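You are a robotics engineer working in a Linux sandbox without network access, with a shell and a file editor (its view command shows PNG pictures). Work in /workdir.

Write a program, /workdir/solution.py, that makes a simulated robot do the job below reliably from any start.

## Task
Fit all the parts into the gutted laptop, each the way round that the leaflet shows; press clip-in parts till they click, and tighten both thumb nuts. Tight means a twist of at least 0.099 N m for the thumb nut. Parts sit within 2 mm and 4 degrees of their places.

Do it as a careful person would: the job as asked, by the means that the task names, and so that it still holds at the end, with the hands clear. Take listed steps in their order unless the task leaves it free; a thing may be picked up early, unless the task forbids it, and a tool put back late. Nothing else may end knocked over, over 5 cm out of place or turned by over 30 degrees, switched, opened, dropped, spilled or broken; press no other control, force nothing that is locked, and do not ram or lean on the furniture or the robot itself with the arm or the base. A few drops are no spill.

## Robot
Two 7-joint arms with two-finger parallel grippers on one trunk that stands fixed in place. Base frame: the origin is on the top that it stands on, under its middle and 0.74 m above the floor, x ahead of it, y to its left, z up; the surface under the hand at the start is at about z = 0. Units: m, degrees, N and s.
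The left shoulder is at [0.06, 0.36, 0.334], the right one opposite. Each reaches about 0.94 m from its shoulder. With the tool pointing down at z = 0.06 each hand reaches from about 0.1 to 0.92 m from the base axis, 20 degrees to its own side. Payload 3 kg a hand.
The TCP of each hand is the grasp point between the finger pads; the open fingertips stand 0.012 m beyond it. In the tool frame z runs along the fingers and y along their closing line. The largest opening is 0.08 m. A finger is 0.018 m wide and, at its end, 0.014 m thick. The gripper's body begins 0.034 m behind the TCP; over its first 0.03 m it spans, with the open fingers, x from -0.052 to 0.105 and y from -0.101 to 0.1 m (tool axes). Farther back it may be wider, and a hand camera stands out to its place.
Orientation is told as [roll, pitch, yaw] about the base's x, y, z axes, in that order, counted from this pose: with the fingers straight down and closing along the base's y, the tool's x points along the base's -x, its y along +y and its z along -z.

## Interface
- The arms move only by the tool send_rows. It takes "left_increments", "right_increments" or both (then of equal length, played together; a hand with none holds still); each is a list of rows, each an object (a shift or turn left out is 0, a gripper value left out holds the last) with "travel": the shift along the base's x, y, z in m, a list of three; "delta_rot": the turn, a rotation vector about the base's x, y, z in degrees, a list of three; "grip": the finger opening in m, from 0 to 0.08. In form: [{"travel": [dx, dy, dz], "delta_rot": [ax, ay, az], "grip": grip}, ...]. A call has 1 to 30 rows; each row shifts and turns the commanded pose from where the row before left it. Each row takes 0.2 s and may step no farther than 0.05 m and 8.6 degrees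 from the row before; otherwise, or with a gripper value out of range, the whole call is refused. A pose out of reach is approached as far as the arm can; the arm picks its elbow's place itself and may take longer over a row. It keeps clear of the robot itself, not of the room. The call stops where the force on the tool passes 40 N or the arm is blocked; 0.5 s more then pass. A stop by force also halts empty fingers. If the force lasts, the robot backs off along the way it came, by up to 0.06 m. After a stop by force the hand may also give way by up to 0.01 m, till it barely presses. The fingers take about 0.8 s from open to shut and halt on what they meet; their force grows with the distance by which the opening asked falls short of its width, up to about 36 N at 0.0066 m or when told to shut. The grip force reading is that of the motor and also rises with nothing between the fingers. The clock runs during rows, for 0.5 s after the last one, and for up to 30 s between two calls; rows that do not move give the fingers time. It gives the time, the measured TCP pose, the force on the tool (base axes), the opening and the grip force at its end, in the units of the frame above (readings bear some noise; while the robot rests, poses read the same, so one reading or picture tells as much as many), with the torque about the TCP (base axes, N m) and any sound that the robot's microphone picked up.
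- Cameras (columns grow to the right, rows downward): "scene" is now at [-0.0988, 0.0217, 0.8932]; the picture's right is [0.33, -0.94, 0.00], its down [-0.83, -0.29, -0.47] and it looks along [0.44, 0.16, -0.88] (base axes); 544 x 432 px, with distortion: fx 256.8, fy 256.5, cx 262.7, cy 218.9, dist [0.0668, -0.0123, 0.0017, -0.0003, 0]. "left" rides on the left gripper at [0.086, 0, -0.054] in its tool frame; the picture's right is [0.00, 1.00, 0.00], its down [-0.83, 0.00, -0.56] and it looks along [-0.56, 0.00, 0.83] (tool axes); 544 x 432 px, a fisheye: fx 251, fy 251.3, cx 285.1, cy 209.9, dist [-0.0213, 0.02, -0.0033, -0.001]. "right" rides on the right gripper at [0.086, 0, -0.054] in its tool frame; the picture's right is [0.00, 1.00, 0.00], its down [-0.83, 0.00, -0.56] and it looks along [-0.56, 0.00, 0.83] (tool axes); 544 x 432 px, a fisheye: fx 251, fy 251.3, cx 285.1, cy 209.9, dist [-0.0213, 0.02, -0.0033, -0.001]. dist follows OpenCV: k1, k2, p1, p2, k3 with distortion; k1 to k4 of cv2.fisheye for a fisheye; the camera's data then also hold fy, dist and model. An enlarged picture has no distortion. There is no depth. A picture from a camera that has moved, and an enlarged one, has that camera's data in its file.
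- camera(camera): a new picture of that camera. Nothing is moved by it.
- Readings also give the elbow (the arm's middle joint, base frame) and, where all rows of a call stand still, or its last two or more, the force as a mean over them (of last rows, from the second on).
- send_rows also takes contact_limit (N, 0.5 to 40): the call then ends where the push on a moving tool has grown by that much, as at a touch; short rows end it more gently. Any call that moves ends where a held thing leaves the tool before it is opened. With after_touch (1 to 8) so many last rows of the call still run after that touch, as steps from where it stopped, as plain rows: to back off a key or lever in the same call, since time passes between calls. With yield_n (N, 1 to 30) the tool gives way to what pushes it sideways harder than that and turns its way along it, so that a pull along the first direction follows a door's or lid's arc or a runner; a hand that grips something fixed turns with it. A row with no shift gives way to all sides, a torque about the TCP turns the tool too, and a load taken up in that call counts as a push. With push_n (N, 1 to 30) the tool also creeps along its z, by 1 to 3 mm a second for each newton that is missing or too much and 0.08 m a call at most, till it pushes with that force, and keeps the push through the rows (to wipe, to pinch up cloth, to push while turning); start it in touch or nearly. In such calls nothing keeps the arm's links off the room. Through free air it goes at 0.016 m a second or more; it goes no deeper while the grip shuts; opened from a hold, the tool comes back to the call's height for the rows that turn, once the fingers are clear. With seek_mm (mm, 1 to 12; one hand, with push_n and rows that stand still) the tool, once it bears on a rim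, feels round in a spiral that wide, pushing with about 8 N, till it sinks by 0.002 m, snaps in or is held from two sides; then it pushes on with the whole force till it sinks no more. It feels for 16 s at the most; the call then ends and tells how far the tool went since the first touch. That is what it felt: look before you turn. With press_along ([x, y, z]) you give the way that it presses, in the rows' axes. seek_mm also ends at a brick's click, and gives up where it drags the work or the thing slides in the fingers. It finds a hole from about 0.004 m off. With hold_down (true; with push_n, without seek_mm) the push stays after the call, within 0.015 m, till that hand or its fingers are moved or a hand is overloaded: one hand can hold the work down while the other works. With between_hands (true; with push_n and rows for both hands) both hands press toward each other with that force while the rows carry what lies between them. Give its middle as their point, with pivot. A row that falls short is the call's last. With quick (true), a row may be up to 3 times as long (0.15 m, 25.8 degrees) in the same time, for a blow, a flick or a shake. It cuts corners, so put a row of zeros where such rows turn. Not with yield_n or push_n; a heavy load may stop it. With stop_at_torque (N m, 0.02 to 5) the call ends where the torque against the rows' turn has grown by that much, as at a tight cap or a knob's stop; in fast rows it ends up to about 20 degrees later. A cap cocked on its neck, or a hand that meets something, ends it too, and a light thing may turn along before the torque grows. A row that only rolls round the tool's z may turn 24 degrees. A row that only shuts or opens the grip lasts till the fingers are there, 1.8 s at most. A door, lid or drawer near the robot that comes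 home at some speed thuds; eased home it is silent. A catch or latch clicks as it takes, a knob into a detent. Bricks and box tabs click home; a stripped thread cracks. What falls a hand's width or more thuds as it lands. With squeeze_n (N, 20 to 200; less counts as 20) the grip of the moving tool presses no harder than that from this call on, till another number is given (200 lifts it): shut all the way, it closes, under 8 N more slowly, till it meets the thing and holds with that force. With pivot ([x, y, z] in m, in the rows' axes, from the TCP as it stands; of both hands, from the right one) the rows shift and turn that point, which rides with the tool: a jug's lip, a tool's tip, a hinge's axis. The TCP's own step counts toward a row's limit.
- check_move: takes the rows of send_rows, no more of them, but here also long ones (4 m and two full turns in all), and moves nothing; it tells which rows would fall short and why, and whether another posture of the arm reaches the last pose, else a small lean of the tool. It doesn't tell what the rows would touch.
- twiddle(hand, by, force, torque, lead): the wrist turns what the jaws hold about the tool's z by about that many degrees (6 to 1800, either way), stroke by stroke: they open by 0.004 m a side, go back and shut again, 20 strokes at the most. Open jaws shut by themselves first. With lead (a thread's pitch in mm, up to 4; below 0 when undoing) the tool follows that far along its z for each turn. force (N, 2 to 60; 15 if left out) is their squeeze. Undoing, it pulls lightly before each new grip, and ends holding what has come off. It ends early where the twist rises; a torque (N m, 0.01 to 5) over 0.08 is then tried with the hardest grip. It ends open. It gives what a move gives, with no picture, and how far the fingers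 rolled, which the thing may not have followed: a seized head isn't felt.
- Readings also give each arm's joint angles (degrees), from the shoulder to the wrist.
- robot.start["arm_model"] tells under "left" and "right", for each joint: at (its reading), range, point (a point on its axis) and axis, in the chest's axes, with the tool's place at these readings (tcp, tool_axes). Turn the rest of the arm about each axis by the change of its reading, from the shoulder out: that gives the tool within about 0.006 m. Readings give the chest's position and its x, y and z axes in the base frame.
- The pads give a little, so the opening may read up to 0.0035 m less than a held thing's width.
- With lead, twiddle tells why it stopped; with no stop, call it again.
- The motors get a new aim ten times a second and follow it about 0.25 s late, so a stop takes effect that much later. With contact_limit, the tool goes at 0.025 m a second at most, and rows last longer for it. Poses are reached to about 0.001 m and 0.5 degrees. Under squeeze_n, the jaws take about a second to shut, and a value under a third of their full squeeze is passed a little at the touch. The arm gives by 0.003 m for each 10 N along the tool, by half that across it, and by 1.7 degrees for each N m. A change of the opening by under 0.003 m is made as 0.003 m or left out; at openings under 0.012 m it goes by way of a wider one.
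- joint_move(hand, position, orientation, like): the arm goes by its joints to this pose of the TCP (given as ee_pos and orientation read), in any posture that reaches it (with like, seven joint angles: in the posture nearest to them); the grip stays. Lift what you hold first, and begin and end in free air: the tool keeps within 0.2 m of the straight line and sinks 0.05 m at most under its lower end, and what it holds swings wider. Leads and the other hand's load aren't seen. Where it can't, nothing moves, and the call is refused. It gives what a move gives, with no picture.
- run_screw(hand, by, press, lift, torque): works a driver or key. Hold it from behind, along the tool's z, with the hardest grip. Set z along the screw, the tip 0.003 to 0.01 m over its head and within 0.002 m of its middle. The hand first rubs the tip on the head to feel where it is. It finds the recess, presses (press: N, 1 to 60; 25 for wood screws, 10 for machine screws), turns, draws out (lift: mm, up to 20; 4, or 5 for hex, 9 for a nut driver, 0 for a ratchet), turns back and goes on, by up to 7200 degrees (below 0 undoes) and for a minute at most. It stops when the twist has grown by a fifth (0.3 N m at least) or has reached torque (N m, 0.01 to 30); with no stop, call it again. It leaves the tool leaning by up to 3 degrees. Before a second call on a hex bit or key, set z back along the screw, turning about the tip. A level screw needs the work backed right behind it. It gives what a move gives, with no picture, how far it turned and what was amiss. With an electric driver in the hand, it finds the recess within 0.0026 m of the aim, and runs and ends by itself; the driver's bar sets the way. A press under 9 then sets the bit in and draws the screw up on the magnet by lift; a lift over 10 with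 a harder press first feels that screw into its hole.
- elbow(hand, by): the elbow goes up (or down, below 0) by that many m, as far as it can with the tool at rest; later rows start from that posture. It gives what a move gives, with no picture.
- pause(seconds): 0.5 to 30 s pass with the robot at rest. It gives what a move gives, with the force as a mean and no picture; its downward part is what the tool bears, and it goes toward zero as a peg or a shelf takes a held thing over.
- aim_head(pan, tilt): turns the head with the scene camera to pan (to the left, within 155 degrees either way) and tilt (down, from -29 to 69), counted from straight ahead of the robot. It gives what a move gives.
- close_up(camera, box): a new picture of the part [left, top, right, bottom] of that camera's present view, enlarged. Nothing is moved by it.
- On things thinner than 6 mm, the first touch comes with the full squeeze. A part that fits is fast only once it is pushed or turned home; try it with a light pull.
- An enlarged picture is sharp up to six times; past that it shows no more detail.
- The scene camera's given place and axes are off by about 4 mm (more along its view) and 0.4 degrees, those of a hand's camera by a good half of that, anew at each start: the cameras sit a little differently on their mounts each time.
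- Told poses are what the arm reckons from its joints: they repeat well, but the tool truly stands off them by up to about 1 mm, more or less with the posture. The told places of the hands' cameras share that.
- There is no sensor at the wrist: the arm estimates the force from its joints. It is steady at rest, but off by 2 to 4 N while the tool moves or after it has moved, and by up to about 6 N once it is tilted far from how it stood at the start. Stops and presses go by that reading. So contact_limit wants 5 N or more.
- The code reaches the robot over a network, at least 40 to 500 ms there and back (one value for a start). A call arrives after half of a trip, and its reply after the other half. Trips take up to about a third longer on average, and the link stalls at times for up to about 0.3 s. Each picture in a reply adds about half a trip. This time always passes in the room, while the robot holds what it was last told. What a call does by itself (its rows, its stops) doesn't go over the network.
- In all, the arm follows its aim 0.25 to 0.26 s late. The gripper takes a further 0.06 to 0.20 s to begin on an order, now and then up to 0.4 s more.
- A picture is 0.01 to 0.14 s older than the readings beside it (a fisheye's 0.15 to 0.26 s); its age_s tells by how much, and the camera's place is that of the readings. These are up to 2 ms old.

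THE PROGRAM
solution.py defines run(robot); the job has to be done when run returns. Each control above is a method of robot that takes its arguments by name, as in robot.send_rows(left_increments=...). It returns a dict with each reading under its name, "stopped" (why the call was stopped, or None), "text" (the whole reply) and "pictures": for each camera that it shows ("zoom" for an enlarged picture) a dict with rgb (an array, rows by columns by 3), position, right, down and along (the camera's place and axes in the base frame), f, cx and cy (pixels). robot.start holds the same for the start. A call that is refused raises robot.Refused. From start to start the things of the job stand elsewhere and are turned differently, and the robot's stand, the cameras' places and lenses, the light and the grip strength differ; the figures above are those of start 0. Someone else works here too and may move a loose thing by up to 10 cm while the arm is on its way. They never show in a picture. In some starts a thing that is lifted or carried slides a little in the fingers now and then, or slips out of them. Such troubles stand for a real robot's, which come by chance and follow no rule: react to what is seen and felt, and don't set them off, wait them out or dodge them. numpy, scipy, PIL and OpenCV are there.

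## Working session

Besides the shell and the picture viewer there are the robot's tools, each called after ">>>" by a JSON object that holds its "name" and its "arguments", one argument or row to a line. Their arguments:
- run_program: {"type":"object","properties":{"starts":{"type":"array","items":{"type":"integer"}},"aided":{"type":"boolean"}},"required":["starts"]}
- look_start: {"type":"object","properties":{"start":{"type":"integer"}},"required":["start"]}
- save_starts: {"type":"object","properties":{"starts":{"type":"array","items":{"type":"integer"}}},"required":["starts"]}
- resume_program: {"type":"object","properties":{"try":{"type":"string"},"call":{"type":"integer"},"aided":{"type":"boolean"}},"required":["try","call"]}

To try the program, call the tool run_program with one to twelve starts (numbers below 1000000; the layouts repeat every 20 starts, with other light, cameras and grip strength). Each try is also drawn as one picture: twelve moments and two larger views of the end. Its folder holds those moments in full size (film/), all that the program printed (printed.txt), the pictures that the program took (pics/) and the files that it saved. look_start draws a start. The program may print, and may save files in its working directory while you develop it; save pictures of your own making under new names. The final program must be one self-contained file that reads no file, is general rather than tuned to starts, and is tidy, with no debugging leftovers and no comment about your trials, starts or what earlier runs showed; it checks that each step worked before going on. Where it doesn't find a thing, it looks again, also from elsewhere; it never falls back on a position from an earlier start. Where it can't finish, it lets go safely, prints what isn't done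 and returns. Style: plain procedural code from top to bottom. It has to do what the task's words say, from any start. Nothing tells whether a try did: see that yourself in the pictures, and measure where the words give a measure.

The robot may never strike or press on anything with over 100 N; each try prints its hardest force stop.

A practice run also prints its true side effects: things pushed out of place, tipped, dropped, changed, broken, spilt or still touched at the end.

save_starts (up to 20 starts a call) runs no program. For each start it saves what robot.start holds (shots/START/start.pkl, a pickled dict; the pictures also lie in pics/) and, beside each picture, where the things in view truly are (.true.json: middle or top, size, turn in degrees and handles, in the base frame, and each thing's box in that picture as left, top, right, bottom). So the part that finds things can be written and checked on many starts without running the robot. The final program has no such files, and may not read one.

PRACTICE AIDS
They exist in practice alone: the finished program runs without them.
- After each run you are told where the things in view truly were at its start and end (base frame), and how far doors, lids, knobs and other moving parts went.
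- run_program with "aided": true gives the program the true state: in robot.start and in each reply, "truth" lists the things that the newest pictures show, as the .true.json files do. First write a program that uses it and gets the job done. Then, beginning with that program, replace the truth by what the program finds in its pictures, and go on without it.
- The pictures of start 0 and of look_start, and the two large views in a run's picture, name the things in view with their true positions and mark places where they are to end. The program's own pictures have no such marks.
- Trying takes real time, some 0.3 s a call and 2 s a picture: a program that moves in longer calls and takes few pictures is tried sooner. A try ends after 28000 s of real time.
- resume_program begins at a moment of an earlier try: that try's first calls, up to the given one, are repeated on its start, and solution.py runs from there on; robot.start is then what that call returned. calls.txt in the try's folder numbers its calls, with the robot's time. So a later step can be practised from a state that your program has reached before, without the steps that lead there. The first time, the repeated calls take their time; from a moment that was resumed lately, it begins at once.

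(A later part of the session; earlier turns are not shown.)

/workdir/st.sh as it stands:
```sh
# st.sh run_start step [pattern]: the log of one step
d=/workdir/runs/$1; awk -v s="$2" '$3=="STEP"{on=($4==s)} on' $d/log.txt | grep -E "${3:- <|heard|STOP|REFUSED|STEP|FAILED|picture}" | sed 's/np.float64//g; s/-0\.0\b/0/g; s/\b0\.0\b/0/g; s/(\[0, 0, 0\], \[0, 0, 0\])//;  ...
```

>>> {"name": "run_program", "arguments": {
  "starts": [112,113,114,115,116,117,118,119,129,123,127,131]
}}

```text
start 112: the program ran to its end; ended at 3025 s after 1632 calls; force stops 0; side effects: none; picture: runs/069_start112/film.png
truly, at the start (base frame, m): gutted laptop middle [0.346, 0.073, 0.009], turned -92.0 degrees; main board middle [0.367, 0.551, 0.015], turned -81.0 degrees; heat sink middle [0.405, 0.342, 0.009], turned -90.0 degrees; cooling fan middle [0.407, 0.461, 0.005], turned -86.0 degrees; port board middle [0.376, -0.249, 0.005], turned -109.0 degrees; laptop speaker middle [0.631, -0.024, 0.005], turned 178.0 degrees; laptop speaker middle [0.517, -0.058, 0.005], turned 101.0 degrees; processor middle [0.244, -0.274, 0.015], turned -91.0 degrees; ram module middle [0.239, -0.2, 0.016], turned -91.0 degrees; ram module middle [0.301, -0.201, 0.016], turned -91.0 degrees; solid state stick middle [0.301, -0.299, 0.016], turned -91.0 degrees; wifi card middle [0.242, -0.334, 0.016], turned -91.0 degrees; coin cell middle [0.295, -0.371, 0.016], turned -91.0 degrees; thumb nut middle [0.516, 0.0, 0.005], turned -167.0 degrees; charging jack middle [0.178, -0.274, 0.006], turned -15.0 degrees; hinge cover middle [0.294, -0.444, 0.005], turned 147.0 degrees
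truly, at the end (base frame, m): gutted laptop middle [0.344, 0.073, 0.009], turned -92.0 degrees; main board middle [0.378, 0.04, 0.022], turned -91.0 degrees; heat sink middle [0.404, 0.157, 0.019], turned -91.0 degrees; cooling fan middle [0.402, 0.194, 0.015], turned -91.0 degrees; port board middle [0.342, 0.21, 0.017], turned -91.0 degrees; laptop speaker middle [0.27, -0.073, 0.015], turned -91.0 degrees; laptop speaker middle [0.278, 0.223, 0.015], turned 89.0 degrees; ram module middle [0.353, 0.003, 0.02], turned -92.0 degrees; ram module middle [0.403, 0.002, 0.02], turned -91.0 degrees; solid state stick middle [0.339, 0.097, 0.02], turned -92.0 degrees; wifi card middle [0.403, -0.049, 0.02], turned -92.0 degrees; coin cell middle [0.353, -0.048, 0.02], turned -90.0 degrees; thumb nut middle [0.426, 0.107, 0.028], turned 173.0 degrees; hinge cover middle [0.451, 0.127, 0.015], turned 89.0 degrees; hinge cover middle [0.448, 0.013, 0.015], turned -91.0 degrees; slim hard disk middle [0.272, -0.01, 0.014], turned -92.0 degrees
5 ram module has slipped out.; 6 left arm was stopped: stopped (left hand): held thing left t; 6 coin cell is not where it was.; 16 right arm was stopped: stopped (right hand): held thing left; 16 Looking all over table for battery.

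start 113: the program ran to its end; ended at 2776 s after 1764 calls; force stops 0; side effects: none; picture: runs/069_start113/film.png
truly, at the start (base frame, m): gutted laptop middle [0.285, 0.26, 0.009], turned -90.0 degrees; main board middle [0.124, 0.599, 0.016], turned 142.0 degrees; heat sink middle [0.354, 0.567, 0.009], turned -100.0 degrees; cooling fan middle [0.348, 0.776, 0.005], turned 142.0 degrees; port board middle [0.4, -0.081, 0.005], turned -16.0 degrees; laptop speaker middle [0.45, 0.033, 0.005], turned -60.0 degrees; laptop speaker middle [0.556, -0.127, 0.005], turned -150.0 degrees; processor middle [0.245, -0.059, 0.015], turned -86.0 degrees; ram module middle [0.234, 0.014, 0.016], turned -86.0 degrees; ram module middle [0.296, 0.019, 0.016], turned -86.0 degrees; solid state stick middle [0.305, -0.079, 0.016], turned -86.0 degrees; wifi card middle [0.25, -0.119, 0.016], turned -86.0 degrees; coin cell middle [0.306, -0.151, 0.016], turned -86.0 degrees; charging jack middle [-0.034, 0.077, 0.006], turned 153.0 degrees; hinge cover middle [0.43, 0.247, 0.005], turned 71.0 degrees; hinge cover middle [0.136, -0.062, 0.005], turned -23.0 degrees
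truly, at the end (base frame, m): gutted laptop middle [0.301, 0.264, 0.009], turned -89.0 degrees; main board middle [0.336, 0.232, 0.022], turned -89.0 degrees; heat sink middle [0.358, 0.351, 0.019], turned -90.0 degrees; cooling fan middle [0.354, 0.387, 0.015], turned -89.0 degrees; port board middle [0.294, 0.401, 0.017], turned -89.0 degrees; laptop speaker middle [0.23, 0.411, 0.015], turned -89.0 degrees; laptop speaker middle [0.233, 0.115, 0.015], turned -89.0 degrees; ram module middle [0.312, 0.194, 0.02], turned -89.0 degrees; ram module middle [0.362, 0.195, 0.02], turned -89.0 degrees; solid state stick middle [0.295, 0.288, 0.02], turned -89.0 degrees; wifi card middle [0.365, 0.144, 0.02], turned -89.0 degrees; hinge cover middle [0.407, 0.208, 0.015], turned -89.0 degrees; hinge cover middle [0.406, 0.322, 0.015], turned -89.0 degrees; slim hard disk middle [0.232, 0.178, 0.014], turned -89.0 degrees; flat battery pack middle [0.231, 0.307, 0.015], turned -89.0 degrees

start 114: the program ran to its end; ended at 2668 s after 1773 calls; force stops 0; side effects: none; picture: runs/069_start114/film.png
truly, at the start (base frame, m): gutted laptop middle [0.324, 0.324, 0.009], turned -89.0 degrees; main board middle [0.234, 0.754, 0.018], turned 76.0 degrees; heat sink middle [0.431, 0.594, 0.009], turned -105.0 degrees; cooling fan middle [0.427, 0.819, 0.005], turned 167.0 degrees; port board middle [0.407, -0.003, 0.005], turned -126.0 degrees; laptop speaker middle [0.512, -0.089, 0.005], turned -3.0 degrees; laptop speaker middle [0.427, 0.086, 0.005], turned 86.0 degrees; processor middle [0.249, -0.012, 0.015], turned -90.0 degrees; ram module middle [0.243, 0.062, 0.016], turned -90.0 degrees; ram module middle [0.305, 0.062, 0.016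], turned -90.0 degrees; solid state stick middle [0.307, -0.036, 0.016], turned -90.0 degrees; wifi card middle [0.249, -0.072, 0.016], turned -90.0 degrees; coin cell middle [0.303, -0.108, 0.016], turned -90.0 degrees; thumb nut middle [0.554, 0.235, 0.005], turned -85.0 degrees; charging jack middle [0.691, 0.17, 0.006], turned -122.0 degrees; hinge cover middle [0.08, -0.087, 0.005], turned -159.0 degrees
truly, at the end (base frame, m): gutted laptop middle [0.373, 0.289, 0.009], turned -89.0 degrees; main board middle [0.408, 0.259, 0.022], turned -89.0 degrees; heat sink middle [0.429, 0.377, 0.019], turned -89.0 degrees; cooling fan middle [0.424, 0.413, 0.015], turned -89.0 degrees; port board middle [0.363, 0.426, 0.017], turned -89.0 degrees; laptop speaker middle [0.299, 0.436, 0.015], turned 91.0 degrees; laptop speaker middle [0.306, 0.14, 0.015], turned 91.0 degrees; processor middle [0.422, 0.327, 0.019], turned -89.0 degrees; ram module middle [0.385, 0.22, 0.02], turned -89.0 degrees; ram module middle [0.435, 0.221, 0.02], turned -89.0 degrees; solid state stick middle [0.367, 0.314, 0.02], turned -89.0 degrees; wifi card middle [0.438, 0.17, 0.02], turned -89.0 degrees; coin cell middle [0.388, 0.169, 0.02], turned -90.0 degrees; thumb nut middle [0.452, 0.328, 0.028], turned -129.0 degrees; charging jack middle [0.448, 0.133, 0.016], turned -88.0 degrees; hinge cover middle [0.479, 0.235, 0.015], turned 91.0 degrees
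0 right hand does not feel laptop's floor.; 13 hinge cover has slid too far in fingers.

start 115: the program ran to its end; ended at 2848 s after 1702 calls; force stops 1, the hardest at 40 N; side effects: none; picture: runs/069_start115/film.png
truly, at the start (base frame, m): gutted laptop middle [0.282, 0.206, 0.009], turned -91.0 degrees; main board middle [0.275, 0.706, 0.015], turned 146.0 degrees; heat sink middle [0.331, 0.481, 0.009], turned -95.0 degrees; cooling fan middle [0.378, 0.695, 0.005], turned 7.0 degrees; port board middle [0.303, -0.131, 0.005], turned -106.0 degrees; laptop speaker middle [0.463, -0.188, 0.005], turned -49.0 degrees; laptop speaker middle [0.337, -0.037, 0.005], turned 159.0 degrees; processor middle [0.148, -0.118, 0.015], turned -92.0 degrees; ram module middle [0.144, -0.044, 0.016], turned -92.0 degrees; ram module middle [0.206, -0.045, 0.016], turned -92.0 degrees; solid state stick middle [0.205, -0.143, 0.016], turned -92.0 degrees; wifi card middle [0.146, -0.178, 0.016], turned -92.0 degrees; coin cell middle [0.199, -0.215, 0.016], turned -92.0 degrees; thumb nut middle [0.512, -0.096, 0.005], turned -5.0 degrees; thumb nut middle [0.009, 0.175, 0.005], turned 88.0 degrees; charging jack middle [-0.062, 0.09, 0.006], turned 42.0 degrees
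truly, at the end (base frame, m): gutted laptop middle [0.282, 0.206, 0.009], turned -91.0 degrees; main board middle [0.316, 0.174, 0.022], turned -91.0 degrees; heat sink middle [0.341, 0.292, 0.019], turned -90.0 degrees; cooling fan middle [0.339, 0.328, 0.015], turned -91.0 degrees; port board middle [0.279, 0.344, 0.017], turned -91.0 degrees; laptop speaker middle [0.209, 0.06, 0.015], turned -91.0 degrees; laptop speaker middle [0.215, 0.355, 0.015], turned -91.0 degrees; processor middle [0.333, 0.242, 0.019], turned -91.0 degrees; ram module middle [0.291, 0.136, 0.02], turned -91.0 degrees; ram module middle [0.341, 0.135, 0.02], turned -91.0 degrees; solid state stick middle [0.277, 0.231, 0.02], turned -91.0 degrees; wifi card middle [0.342, 0.084, 0.02], turned -92.0 degrees; coin cell middle [0.292, 0.085, 0.02], turned -93.0 degrees; thumb nut middle [0.303, 0.242, 0.028], turned 96.0 degrees; charging jack middle [0.351, 0.047, 0.016], turned -91.0 degrees; hinge cover middle [0.388, 0.261, 0.015], turned 89.0 degrees

start 116: the program ran to its end; ended at 2759 s after 1740 calls; force stops 0; side effects: none; picture: runs/069_start116/film.png
truly, at the start (base frame, m): gutted laptop middle [0.281, 0.275, 0.009], turned -90.0 degrees; heat sink middle [0.375, 0.536, 0.009], turned -98.0 degrees; cooling fan middle [0.392, 0.67, 0.005], turned -107.0 degrees; port board middle [0.574, 0.107, 0.005], turned 119.0 degrees; laptop speaker middle [0.357, -0.143, 0.005], turned 106.0 degrees; laptop speaker middle [0.331, -0.246, 0.005], turned 89.0 degrees; processor middle [0.23, -0.036, 0.015], turned -91.0 degrees; ram module middle [0.225, 0.038, 0.016], turned -91.0 degrees; ram module middle [0.287, 0.036, 0.016], turned -91.0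 degrees; solid state stick middle [0.287, -0.062, 0.016], turned -91.0 degrees; wifi card middle [0.228, -0.096, 0.016], turned -91.0 degrees; coin cell middle [0.281, -0.133, 0.016], turned -91.0 degrees; thumb nut middle [0.389, 0.012, 0.005], turned -90.0 degrees; charging jack middle [0.373, -0.084, 0.006], turned 120.0 degrees; hinge cover middle [0.162, -0.021, 0.005], turned 67.0 degrees; hinge cover middle [0.469, 0.042, 0.005], turned -140.0 degrees
truly, at the end (base frame, m): gutted laptop middle [0.321, 0.28, 0.009], turned -92.0 degrees; main board middle [0.354, 0.247, 0.022], turned -92.0 degrees; heat sink middle [0.381, 0.365, 0.019], turned -92.0 degrees; cooling fan middle [0.378, 0.401, 0.015], turned -92.0 degrees; port board middle [0.319, 0.417, 0.017], turned -90.0 degrees; laptop speaker middle [0.247, 0.133, 0.015], turned 88.0 degrees; laptop speaker middle [0.255, 0.429, 0.015], turned 88.0 degrees; ram module middle [0.329, 0.21, 0.02], turned -92.0 degrees; ram module middle [0.379, 0.209, 0.02], turned -92.0 degrees; solid state stick middle [0.316, 0.304, 0.02], turned -92.0 degrees; wifi card middle [0.38, 0.157, 0.02], turned -91.0 degrees; thumb nut middle [0.402, 0.314, 0.028], turned -107.0 degrees; hinge cover middle [0.428, 0.334, 0.015], turned -92.0 degrees; hinge cover middle [0.425, 0.22, 0.015], turned 88.0 degrees; slim hard disk middle [0.249, 0.197, 0.014], turned -92.0 degrees; flat battery pack middle [0.252, 0.326, 0.015], turned -92.0 degrees
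12 hinge cover has slid too far in fingers.; 13 hinge cover has slid too far in fingers.; 17 left hand has no clear way to its aim.

start 117: the program ran to its end; ended at 2614 s after 1636 calls; force stops 4, the hardest at 40 N; side effects: none; picture: runs/069_start117/film.png
truly, at the start (base frame, m): gutted laptop middle [0.325, 0.42, 0.009], turned -90.0 degrees; main board middle [0.207, 0.735, 0.018], turned -158.0 degrees; heat sink middle [0.438, 0.689, 0.009], turned -106.0 degrees; cooling fan middle [0.403, 0.876, 0.005], turned 6.0 degrees; port board middle [0.052, 0.166, 0.005], turned -114.0 degrees; laptop speaker middle [0.486, 0.099, 0.005], turned -89.0 degrees; laptop speaker middle [0.138, 0.267, 0.005], turned 4.0 degrees; processor middle [0.249, 0.088, 0.015], turned -90.0 degrees; ram module middle [0.243, 0.162, 0.016], turned -90.0 degrees; ram module middle [0.305, 0.162, 0.016], turned -90.0 degrees; solid state stick middle [0.307, 0.064, 0.016], turned -90.0 degrees; wifi card middle [0.249, 0.028, 0.016], turned -90.0 degrees; coin cell middle [0.303, -0.008, 0.016], turned -90.0 degrees; thumb nut middle [0.506, 0.046, 0.005], turned -42.0 degrees; thumb nut middle [0.539, 0.193, 0.005], turned -80.0 degrees; charging jack middle [0.467, 0.199, 0.006], turned -108.0 degrees
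truly, at the end (base frame, m): gutted laptop middle [0.362, 0.422, 0.009], turned -90.0 degrees; main board middle [0.396, 0.39, 0.022], turned -90.0 degrees; heat sink middle [0.419, 0.508, 0.019], turned -90.0 degrees; cooling fan middle [0.416, 0.544, 0.015], turned -90.0 degrees; port board middle [0.356, 0.559, 0.017], turned -89.0 degrees; laptop speaker middle [0.291, 0.274, 0.015], turned -90.0 degrees; laptop speaker middle [0.292, 0.57, 0.015], turned 90.0 degrees; processor middle [0.412, 0.458, 0.019], turned -90.0 degrees; ram module middle [0.372, 0.352, 0.02], turned -90.0 degrees; ram module middle [0.422, 0.352, 0.02], turned -90.0 degrees; solid state stick middle [0.356, 0.446, 0.02], turned -90.0 degrees; wifi card middle [0.424, 0.301, 0.02], turned -90.0 degrees; coin cell middle [0.374, 0.301, 0.02], turned -89.0 degrees; thumb nut middle [0.442, 0.458, 0.028], turned -59.0 degrees; thumb nut middle [0.382, 0.458, 0.028], turned -98.0 degrees; charging jack middle [0.433, 0.263, 0.016], turned -90.0 degrees
9 heat sink is not where it was.

start 118: the program ran to its end; ended at 2620 s after 1648 calls; force stops 0; side effects: none; picture: runs/069_start118/film.png
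truly, at the start (base frame, m): gutted laptop middle [0.285, 0.26, 0.009], turned -90.0 degrees; main board middle [0.263, 0.683, 0.019], turned 176.0 degrees; heat sink middle [0.357, 0.537, 0.009], turned -95.0 degrees; cooling fan middle [0.355, 0.683, 0.005], turned -144.0 degrees; port board middle [0.328, 0.034, 0.005], turned -119.0 degrees; laptop speaker middle [0.566, 0.005, 0.005], turned 147.0 degrees; laptop speaker middle [0.114, -0.101, 0.005], turned 88.0 degrees; processor middle [0.201, -0.054, 0.015], turned -89.0 degrees; ram module middle [0.194, 0.02, 0.016], turned -89.0 degrees; ram module middle [0.256, 0.021, 0.016], turned -89.0 degrees; solid state stick middle [0.259, -0.077, 0.016], turned -89.0 degrees; wifi card middle [0.201, -0.114, 0.016], turned -89.0 degrees; coin cell middle [0.256, -0.149, 0.016], turned -89.0 degrees; thumb nut middle [0.336, -0.214, 0.005], turned 76.0 degrees; thumb nut middle [0.381, -0.139, 0.005], turned -61.0 degrees; charging jack middle [0.457, -0.193, 0.006], turned 25.0 degrees
truly, at the end (base frame, m): gutted laptop middle [0.285, 0.24, 0.009], turned -90.0 degrees; main board middle [0.319, 0.208, 0.022], turned -90.0 degrees; heat sink middle [0.344, 0.326, 0.019], turned -91.0 degrees; cooling fan middle [0.339, 0.363, 0.015], turned -90.0 degrees; port board middle [0.28, 0.378, 0.017], turned -90.0 degrees; laptop speaker middle [0.214, 0.092, 0.015], turned 90.0 degrees; laptop speaker middle [0.216, 0.388, 0.015], turned 89.0 degrees; processor middle [0.335, 0.276, 0.019], turned -90.0 degrees; ram module middle [0.295, 0.17, 0.02], turned -90.0 degrees; ram module middle [0.345, 0.17, 0.02], turned -90.0 degrees; solid state stick middle [0.279, 0.264, 0.02], turned -90.0 degrees;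 wifi card middle [0.347, 0.119, 0.02], turned -90.0 degrees; coin cell middle [0.297, 0.119, 0.02], turned -147.0 degrees; thumb nut middle [0.365, 0.276, 0.028], turned -125.0 degrees; thumb nut middle [0.305, 0.276, 0.028], turned 21.0 degrees; charging jack middle [0.356, 0.081, 0.016], turned -91.0 degrees
6 coin cell has slid too far in fingers.; 12 hinge cover is not where it was.

start 119: the program ran to its end; ended at 2763 s after 1618 calls; force stops 0; side effects: none; picture: runs/069_start119/film.png
truly, at the start (base frame, m): gutted laptop middle [0.317, 0.313, 0.009], turned -87.0 degrees; main board middle [0.369, 0.779, 0.016], turned -81.0 degrees; heat sink middle [0.41, 0.585, 0.009], turned -90.0 degrees; cooling fan middle [0.379, 0.709, 0.005], turned -85.0 degrees; port board middle [0.523, -0.006, 0.005], turned 98.0 degrees; laptop speaker middle [0.448, -0.124, 0.005], turned 98.0 degrees; laptop speaker middle [0.652, 0.039, 0.005], turned 109.0 degrees; processor middle [0.249, -0.012, 0.015], turned -90.0 degrees; ram module middle [0.243, 0.062, 0.016], turned -90.0 degrees; ram module middle [0.305, 0.062, 0.016], turned -90.0 degrees; solid state stick middle [0.307, -0.036, 0.016], turned -90.0 degrees; wifi card middle [0.249, -0.072, 0.016], turned -90.0 degrees; coin cell middle [0.303, -0.108, 0.016], turned -90.0 degrees; thumb nut middle [0.593, 0.147, 0.005], turned 99.0 degrees; thumb nut middle [0.48, 0.418, 0.005], turned 172.0 degrees; charging jack middle [0.46, -0.045, 0.006], turned -100.0 degrees
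truly, at the end (base frame, m): gutted laptop middle [0.355, 0.313, 0.009], turned -89.0 degrees; main board middle [0.39, 0.282, 0.022], turned -89.0 degrees; heat sink middle [0.411, 0.401, 0.019], turned -90.0 degrees; cooling fan middle [0.407, 0.437, 0.015], turned -89.0 degrees; port board middle [0.347, 0.45, 0.017], turned -88.0 degrees; laptop speaker middle [0.283, 0.459, 0.015], turned -89.0 degrees; laptop speaker middle [0.288, 0.164, 0.015], turned -89.0 degrees; ram module middle [0.366, 0.244, 0.02], turned -89.0 degrees; ram module middle [0.416, 0.244, 0.02], turned -89.0 degrees; solid state stick middle [0.349, 0.337, 0.02], turned -89.0 degrees; wifi card middle [0.419, 0.194, 0.02], turned -89.0 degrees; thumb nut middle [0.374, 0.35, 0.028], turned 174.0 degrees; thumb nut middle [0.434, 0.351, 0.028], turned 160.0 degrees; charging jack middle [0.43, 0.156, 0.016], turned -89.0 degrees; hinge cover middle [0.461, 0.258, 0.015], turned 91.0 degrees; hinge cover middle [0.459, 0.372, 0.015], turned -89.0 degrees
8 port board is not where it was.; 9 left hand was stopped: stopped in row 5 (left hand): held th; 13 hinge cover has slid too far in fingers.

start 129: the program ran to its end; ended at 2409 s after 1586 calls; force stops 0; side effects: none; picture: runs/069_start129/film.png
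truly, at the start (base frame, m): gutted laptop middle [0.318, 0.51, 0.009], turned -89.0 degrees; main board middle [0.148, 0.834, 0.016], turned -16.0 degrees; heat sink middle [0.411, 0.814, 0.009], turned -100.0 degrees; cooling fan middle [0.228, 0.99, 0.005], turned -127.0 degrees; port board middle [0.524, 0.022, 0.005], turned -128.0 degrees; laptop speaker middle [0.489, 0.323, 0.005], turned -77.0 degrees; laptop speaker middle [0.367, -0.025, 0.005], turned 92.0 degrees; processor middle [0.228, 0.169, 0.015], turned -95.0 degrees; ram module middle [0.229, 0.243, 0.016], turned -95.0 degrees; ram module middle [0.291, 0.238, 0.016], turned -95.0 degrees; solid state stick middle [0.284, 0.14, 0.016], turned -95.0 degrees; wifi card middle [0.223, 0.109, 0.016], turned -95.0 degrees; coin cell middle [0.274, 0.069, 0.016], turned -95.0 degrees; thumb nut middle [0.443, 0.152, 0.005], turned 83.0 degrees; charging jack middle [0.439, 0.212, 0.006], turned -140.0 degrees; hinge cover middle [0.378, 0.047, 0.005], turned -20.0 degrees
truly, at the end (base frame, m): gutted laptop middle [0.355, 0.512, 0.009], turned -90.0 degrees; main board middle [0.389, 0.481, 0.022], turned -90.0 degrees; heat sink middle [0.411, 0.599, 0.019], turned -89.0 degrees; cooling fan middle [0.408, 0.635, 0.015], turned -90.0 degrees; port board middle [0.349, 0.649, 0.017], turned -90.0 degrees; laptop speaker middle [0.286, 0.363, 0.015], turned 90.0 degrees; laptop speaker middle [0.284, 0.659, 0.015], turned -90.0 degrees; processor middle [0.405, 0.549, 0.019], turned -90.0 degrees; ram module middle [0.365, 0.442, 0.02], turned -90.0 degrees; ram module middle [0.415, 0.443, 0.02], turned -90.0 degrees; solid state stick middle [0.349, 0.536, 0.02], turned -90.0 degrees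; wifi card middle [0.418, 0.392, 0.02], turned -89.0 degrees; coin cell middle [0.368, 0.391, 0.02], turned 120.0 degrees; thumb nut middle [0.375, 0.549, 0.028], turned 67.0 degrees; charging jack middle [0.428, 0.354, 0.016], turned -90.0 degrees; hinge cover middle [0.46, 0.456, 0.015], turned 90.0 degrees
0 right hand has no clear way to its aim. x3; 0 left arm was stopped: stopped (left hand): held thing left t

start 123: the program ran to its end; ended at 3095 s after 1815 calls; force stops 2, the hardest at 40 N; side effects: none; picture: runs/069_start123/film.png
truly, at the start (base frame, m): gutted laptop middle [0.314, 0.307, 0.009], turned -84.0 degrees; main board middle [0.37, 0.798, 0.015], turned -62.0 degrees; heat sink middle [0.399, 0.591, 0.009], turned -76.0 degrees; cooling fan middle [0.395, 0.715, 0.005], turned -86.0 degrees; port board middle [0.189, -0.179, 0.005], turned -180.0 degrees; laptop speaker middle [0.672, 0.173, 0.005], turned 44.0 degrees; laptop speaker middle [0.474, -0.061, 0.005], turned -111.0 degrees; processor middle [0.252, -0.027, 0.015], turned -89.0 degrees; ram module middle [0.245, 0.047, 0.016], turned -89.0 degrees; ram module middle [0.307, 0.048, 0.016], turned -89.0 degrees; solid state stick middle [0.31, -0.05, 0.016], turned -89.0 degrees; wifi card middle [0.253, -0.087, 0.016], turned -89.0 degrees; coin cell middle [0.307, -0.122, 0.016], turned -89.0 degrees; thumb nut middle [0.564, 0.029, 0.005], turned 115.0 degrees; thumb nut middle [0.391, -0.169, 0.005], turned 146.0 degrees; charging jack middle [0.525, 0.044, 0.006], turned -143.0 degrees
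truly, at the end (base frame, m): gutted laptop middle [0.352, 0.31, 0.009], turned -86.0 degrees; main board middle [0.388, 0.281, 0.022], turned -86.0 degrees; heat sink middle [0.403, 0.401, 0.019], turned -86.0 degrees; cooling fan middle [0.398, 0.437, 0.015], turned -86.0 degrees; port board middle [0.337, 0.447, 0.017], turned -85.0 degrees; laptop speaker middle [0.291, 0.159, 0.015], turned -86.0 degrees; laptop speaker middle [0.272, 0.454, 0.015], turned 94.0 degrees; processor middle [0.399, 0.35, 0.019], turned -87.0 degrees; ram module middle [0.366, 0.241, 0.02], turned -86.0 degrees; ram module middle [0.416, 0.245, 0.02], turned -86.0 degrees; solid state stick middle [0.344, 0.334, 0.02], turned -86.0 degrees; wifi card middle [0.421, 0.194, 0.02], turned -87.0 degrees; coin cell middle [0.371, 0.191, 0.02], turned -89.0 degrees; thumb nut middle [0.369, 0.348, 0.028], turned 99.0 degrees; thumb nut middle [0.429, 0.352, 0.028], turned 132.0 degrees; charging jack middle [0.433, 0.157, 0.016], turned -86.0 degrees
0 left arm was stopped: stopped (left hand): held thing left t; 0 left hand was stopped: stopped in row 5 (left hand): held th; 1 right arm was stopped: stopped (right hand): held thing left; 1 fingers met something on their way to processor. x2; 1 left hand was stopped: stopped in row 2 (left hand): force o; 1 left hand was stopped: stopped in row 2 (left hand): held th; 12 hinge cover is not where it was.

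start 127: the program ran to its end; ended at 2723 s after 1570 calls; force stops 2, the hardest at 40 N; side effects: none; picture: runs/069_start127/film.png
truly, at the start (base frame, m): gutted laptop middle [0.331, 0.413, 0.009], turned -91.0 degrees; main board middle [0.082, 0.645, 0.009], turned -97.0 degrees; heat sink middle [0.432, 0.68, 0.009], turned -84.0 degrees; cooling fan middle [0.445, 0.82, 0.005], turned 88.0 degrees; port board middle [0.339, -0.066, 0.005], turned -7.0 degrees; laptop speaker middle [0.44, 0.046, 0.005], turned -145.0 degrees; laptop speaker middle [0.095, 0.031, 0.005], turned -57.0 degrees; processor middle [0.249, 0.088, 0.015], turned -90.0 degrees; ram module middle [0.243, 0.162, 0.016], turned -90.0 degrees; ram module middle [0.305, 0.162, 0.016], turned -90.0 degrees; solid state stick middle [0.307, 0.064, 0.016], turned -90.0 degrees; wifi card middle [0.249, 0.028, 0.016], turned -90.0 degrees; coin cell middle [0.303, -0.008, 0.016], turned -90.0 degrees; thumb nut middle [0.128, 0.215, 0.005], turned -151.0 degrees; thumb nut middle [0.606, -0.012, 0.005], turned -149.0 degrees; charging jack middle [0.184, 0.059, 0.006], turned 53.0 degrees
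truly, at the end (base frame, m): gutted laptop middle [0.366, 0.415, 0.009], turned -91.0 degrees; main board middle [0.399, 0.382, 0.022], turned -91.0 degrees; heat sink middle [0.426, 0.5, 0.019], turned -92.0 degrees; cooling fan middle [0.422, 0.536, 0.015], turned -91.0 degrees; port board middle [0.363, 0.552, 0.017], turned -92.0 degrees; laptop speaker middle [0.299, 0.564, 0.015], turned -91.0 degrees; laptop speaker middle [0.292, 0.268, 0.015], turned -91.0 degrees; processor middle [0.417, 0.45, 0.019], turned -91.0 degrees; ram module middle [0.374, 0.345, 0.02], turned -91.0 degrees; ram module middle [0.424, 0.344, 0.02], turned -91.0 degrees; solid state stick middle [0.361, 0.439, 0.02], turned -91.0 degrees; wifi card middle [0.425, 0.293, 0.02], turned -91.0 degrees; coin cell middle [0.375, 0.294, 0.02], turned -90.0 degrees; thumb nut middle [0.447, 0.449, 0.028], turned 55.0 degrees; thumb nut middle [0.387, 0.451, 0.028], turned -166.0 degrees; charging jack middle [0.434, 0.255, 0.016], turned -92.0 degrees
7 cooling fan has slipped out.; 10 right hand was stopped: stopped in row 4 (right hand): held

start 131: the program ran to its end; ended at 2947 s after 1617 calls; force stops 0; side effects: none; picture: runs/069_start131/film.png
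truly, at the start (base frame, m): gutted laptop middle [0.335, 0.31, 0.009], turned -90.0 degrees; main board middle [0.202, 0.652, 0.018], turned 3.0 degrees; heat sink middle [0.423, 0.573, 0.009], turned -83.0 degrees; cooling fan middle [0.449, 0.794, 0.005], turned 94.0 degrees; port board middle [0.096, 0.172, 0.005], turned -97.0 degrees; laptop speaker middle [0.593, -0.04, 0.005], turned 76.0 degrees; laptop speaker middle [0.385, -0.147, 0.005], turned 75.0 degrees; processor middle [0.247, -0.039, 0.015], turned -87.0 degrees; ram module middle [0.237, 0.034, 0.016], turned -87.0 degrees; ram module middle [0.299, 0.038, 0.016], turned -87.0 degrees; solid state stick middle [0.307, -0.06, 0.016], turned -87.0 degrees; wifi card middle [0.251, -0.099, 0.016], turned -87.0 degrees; coin cell middle [0.307, -0.132, 0.016], turned -87.0 degrees; thumb nut middle [0.159, 0.049, 0.005], turned -178.0 degrees; thumb nut middle [0.19, 0.289, 0.005], turned 145.0 degrees; charging jack middle [0.45, 0.04, 0.006], turned 113.0 degrees
truly, at the end (base frame, m): gutted laptop middle [0.335, 0.31, 0.009], turned -90.0 degrees; main board middle [0.37, 0.278, 0.022], turned -90.0 degrees; heat sink middle [0.393, 0.397, 0.019], turned -90.0 degrees; cooling fan middle [0.389, 0.433, 0.015], turned -90.0 degrees; port board middle [0.329, 0.447, 0.017], turned -90.0 degrees; laptop speaker middle [0.266, 0.162, 0.015], turned 90.0 degrees; laptop speaker middle [0.265, 0.458, 0.015], turned -90.0 degrees; processor middle [0.386, 0.346, 0.019], turned -90.0 degrees; ram module middle [0.346, 0.24, 0.02], turned -90.0 degrees; ram module middle [0.396, 0.24, 0.02], turned -90.0 degrees; solid state stick middle [0.33, 0.334, 0.02], turned -90.0 degrees; wifi card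 middle [0.397, 0.189, 0.02], turned -90.0 degrees; thumb nut middle [0.356, 0.346, 0.028], turned 166.0 degrees; thumb nut middle [0.416, 0.346, 0.028], turned -93.0 degrees; charging jack middle [0.407, 0.152, 0.016], turned -90.0 degrees; hinge cover middle [0.44, 0.253, 0.015], turned 90.0 degrees
```

```bash
cd /workdir; grep -c "FAILED" runs/069_*/log.txt | tr '\n' ' '; for s in 114 129; do echo == $s; grep -E "SAY|<slide|<find_laptop|<calibrate|<find_leaflet" runs/069_start$s/log.txt | cut -c1-200 | head -20; done; echo; grep -E "STOP.*force" runs/069_*/log.txt | cut -c1-260
```

```text
runs/069_start112/log.txt:0 runs/069_start113/log.txt:0 runs/069_start114/log.txt:0 runs/069_start115/log.txt:0 runs/069_start116/log.txt:0 runs/069_start117/log.txt:0 runs/069_start118/log.txt:0 runs/069_start119/log.txt:0 runs/069_start123/log.txt:0 runs/069_start127/log.txt:0 runs/069_start129/log.txt:0 runs/069_start131/log.txt:0 == 114
  53    37 <find_leaflet 8.8s (532.00 551.00 0.00 | 0.00 0.00 -90.00)
  87   243 <calibrate TROUBLE the right hand does not feel the laptop's floor
  87   243 SAY Trouble: the right hand does not feel the laptop's floor.
  95   248 <find_laptop 4.5s (374.95 289.44 -1.35 | 0.03 0.09 -88.37)
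 133   269 <calibrate 21.9s ('right', '(-1.84 0.62 0.82 | 0.20 -0.09 0.02)', '(373.50 289.07 -0.30 | 0.00 0.00 -88.57)')
 175   293 <calibrate 23.6s ('left', '(0.56 0.58 -1.68 | -0.02 -0.18 0.05)', '(374.16 289.54 0.10 | 0.00 0.00 -88.59)')
 677   578 <find_laptop 7.2s (374.31 290.18 0.26 | 0.15 -0.03 -88.60)
1229  1187 SAY Trouble: the hinge cover has slid too far in the fingers.
== 129
  52    29 <find_leaflet 2.4s (507.13 778.27 0.00 | 0.00 0.00 -93.00)
  59   222 <calibrate TROUBLE the right hand has no clear way to its aim
  59   222 SAY Trouble: the right hand has no clear way to its aim.
  61   225 <calibrate TROUBLE the right hand has no clear way to its aim
  61   225 SAY Trouble: the right hand has no clear way to its aim.
  63   227 <calibrate TROUBLE the right hand has no clear way to its aim
  63   227 SAY Trouble: the right hand has no clear way to its aim.
 100   250 <calibrate 23.0s ('left', '(-1.17 0.06 -0.21 | -0.09 -0.01 -0.08)', '(317.25 509.74 -0.30 | 0.00 0.00 -88.50)')
 124   263 SAY Trouble: the left arm was stopped: stopped (left hand): the held thing left the tool; the commanded pose is now the measured one.
1226  1198 <find_laptop 5.9s (317.26 510.55 -0.69 | 0.12 -0.07 -88.51)
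1244  1217 <find_laptop 3.8s (356.33 511.93 -0.23 | 0.25 -0.14 -89.94)
1244  1217 <slide_laptop 24.4s [0.04  0.001 0.   ]

runs/069_start115/log.txt: 571   538 send r  ([0.0, 0.0, 0.0], [0, 0, 0]) t 874.8 (276.1 -28.0 12.8) [0.2, -0.4, -89.9] F [-0.5, -0.5, -0.1] gap 0.0391 gf 0.1 STOP stopped in row 1 (right hand): the force on the tool passed its limit at 40 N (the readings are 
runs/069_start117/log.txt:1249  1217 send l  ([44.1, 0.3, 0.0], [0.0, -0.0, -0.0]) t 2055.3 (428.2 440.6 25.9) [-0.3, 0.4, 0.5] F [-0.9, 1.9, 1.5] gap 0.0 gf 1.4 STOP stopped in row 7 (left hand): the force on the tool passed its limit at 40 N (the readings ar
runs/069_start117/log.txt:1250  1218 send l  ([39.3, 0.2, 0.0], [0.0, 0.0, -0.0]) t 2057.1 (433.0 440.4 26.1) [-0.3, 0.9, 0.5] F [-1.7, 1.8, -1.3] gap 0.0 gf 0.1 STOP stopped in row 6 (left hand): the force on the tool passed its limit at 40 N (the readings ar
runs/069_start117/log.txt:1251  1220 send l  ([34.5, 0.2, 0.0], [-0.0, -0.0, -0.0]) t 2059.0 (437.3 440.5 26.6) [-0.4, 1.5, 0.5] F [-0.6, 1.0, 0.6] gap 0.0 gf 0.0 STOP stopped in row 6 (left hand): the force on the tool passed its limit at 40 N (the readings a
runs/069_start117/log.txt:1252  1222 send l  ([30.2, 0.2, 0.0], [0.0, -0.0, 0.0]) t 2062.1 (453.1 440.0 26.5) [-0.5, 2.1, 0.4] F [-2.2, 1.3, -1.6] gap 0.0 gf 0.0 STOP stopped in row 13 (left hand): the force on the tool passed its limit at 40 N (the readings a
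runs/069_start123/log.txt: 354   418 send l  ([3.0, 3.1, 12.0], [0.0, -0.0, -0.0]) t 607.1 (354.7 314.2 39.1) [-12.5, 15.2, 5.8] F [-1.3, 3.1, 7.6] gap 0.0177 gf 10.2 STOP stopped in row 2 (left hand): the force on the tool passed its limit at 40 N (the readin
runs/069_start123/log.txt:1566  1466 send l  ([0.0, 0.0, -1.0], [-0.0, -0.0, -0.0]) t 2719.6 (283.8 288.0 26.7) [-0.6, -0.3, -86.6] F [-2.3, -0.3, 4.9] gap 0.0555 gf 33.6 STOP stopped in row 3 (left hand): the force on the tool passed its limit at 40 N (the re
runs/069_start127/log.txt:1206  1247 send l  ([43.8, -0.3, 0.0], [0.0, 0.0, 0.0]) t 2165.4 (435.1 431.2 25.3) [-0.2, 0.4, -0.6] F [-2.3, 0.3, 1.4] gap 0.0 gf 0.0 STOP stopped in row 7 (left hand): the force on the tool passed its limit at 40 N (the readings ar
runs/069_start127/log.txt:1207  1251 send l  ([38.8, -0.3, 0.0], [0.0, 0.0, -0.0]) t 2169.3 (456.7 432.4 24.3) [-0.4, 0.9, -0.7] F [-1.2, 0.7, 0.5] gap 0.0 gf 0.1 STOP stopped in row 16 (left hand): the force on the tool passed its limit at 40 N (the readings 
```

```bash
cd /workdir; W=220 sh st.sh 069_start123 1 ' <|heard|STOP|SAY' | head -60
```

```text
255 <locate ('processor', '(252.37 -27.29 13.04 | 0.01 0.00 -89.29)')
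255 <best_plan (0.5, 'right', -89, '(0.00 0.00 11.50 | 180.00 0.00 90.00)', True, 50)
255 <best_plan None
275 <pick (-0.14 -0.01 -0.44 | 0.07 -0.09 -0.06)
276 join r 16.0 (354.8 308.9 70.3) [0.4, -0.2, -174.6] F [-0.1, 0.9, -0.2] gap 0 gf 26.5 STOP stopped (right hand): the held thing left the tool; the commanded pose is now the measured one stopped (right hand): the held 
276 <set_in TROUBLE the right arm was stopped: stopped (right hand): the held thing left the tool; the commanded pose is now the measured one
276 <fit_part TROUBLE the right arm was stopped: stopped (right hand): the held thing left the tool; the commanded pose is now the measured one
276 SAY Trouble: the right arm was stopped: stopped (right hand): the held thing left the tool; the commanded pose is now the measured one.
282 <locate ('processor', '(357.43 311.12 22.06 | 1.32 -2.47 -79.34)')
282 <best_plan (1.2, 'right', -79, '(-0.00 -0.00 11.50 | 180.00 0.00 -90.00)', True, 50)
282 <best_plan None
300 <pick TROUBLE the fingers met something on their way to the processor
300 <fit_part TROUBLE the fingers met something on their way to the processor
300 SAY Trouble: the fingers met something on their way to the processor.
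307 <locate ('processor', '(357.21 311.35 22.04 | 1.39 -2.09 -79.45)')
307 <best_plan (4.0, 'right', -79, '(0.00 0.00 11.50 | 180.00 0.00 90.00)', True, 50)
307 <best_plan None
326 <pick TROUBLE the fingers met something on their way to the processor
326 <fit_part TROUBLE the fingers met something on their way to the processor
326 SAY Trouble: the fingers met something on their way to the processor.
333 <locate ('processor', '(357.33 311.41 22.00 | 1.44 -2.24 -79.46)')
333 <best_plan (6.4, 'left', -79, '(-0.00 -1.41 13.40 | -180.00 -15.00 -90.00)', True, 50)
333 <best_plan None
354 send l ([3.0, 3.1, 12.0]) (354.7 314.2 39.1) [-12.5, 15.2, 5.8] F [-1.3, 3.1, 7.6] gap 0.0177 gf 10.2 STOP stopped in row 2 (left hand): the force on the tool passed its limit at 40 N (the readings are from after the
354 <pick TROUBLE the left hand was stopped: stopped in row 2 (left hand): the force on the tool passed its limit at 40 N (the readings are from after the stop); the commanded pose is now the measured one
354 <fit_part TROUBLE the left hand was stopped: stopped in row 2 (left hand): the force on the tool passed its limit at 40 N (the readings are from after the stop); the commanded pose is now the measured one
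354 SAY Trouble: the left hand was stopped: stopped in row 2 (left hand): the force on the tool passed its limit at 40 N (the readings are from after the stop); the commanded pose is now the measured one.
355 send l ([7.6, 7.9, 30.9]) (358.6 317.6 54.5) [-12.5, 15.1, 5.8] F [-0.5, 1.0, 1.5] gap 0 gf 26.8 STOP stopped in row 2 (left hand): the held thing left the tool; the commanded pose is now the measured one 
355 SAY Trouble: the left hand was stopped: stopped in row 2 (left hand): the held thing left the tool; the commanded pose is now the measured one.
361 <locate ('processor', '(359.31 311.88 22.25 | 1.16 -2.70 -80.46)')
361 <best_plan (7.7, 'left', -80, '(-0.00 -1.41 13.40 | 180.00 15.00 90.00)', True, 50)
361 <best_plan None
390 <pick (-0.98 0.30 1.31 | 0.78 -0.08 -1.02)
414 <set_in 1.1
421 <inspect (-0.08 0.36 1.19 | -0.03 0.15 -0.02)
421 <best_plan (0.7, 'right', -84, '(0.00 -0.00 15.20 | 180.00 0.00 -30.00)', None, 0)
433 <come_down ('right', '(359.40 348.74 32.64 | 179.96 -0.03 -113.87)')
445 send r ([-0.1, -0.3, -1.6]) (359.6 349.5 32.1) [0.1, -0.1, 66.0] F [-3.2, -7.3, 21.6] gap 0 gf 23.2 heard: snap / 
446 <push 32.1
447 <press True
447 <fit_part processor
```

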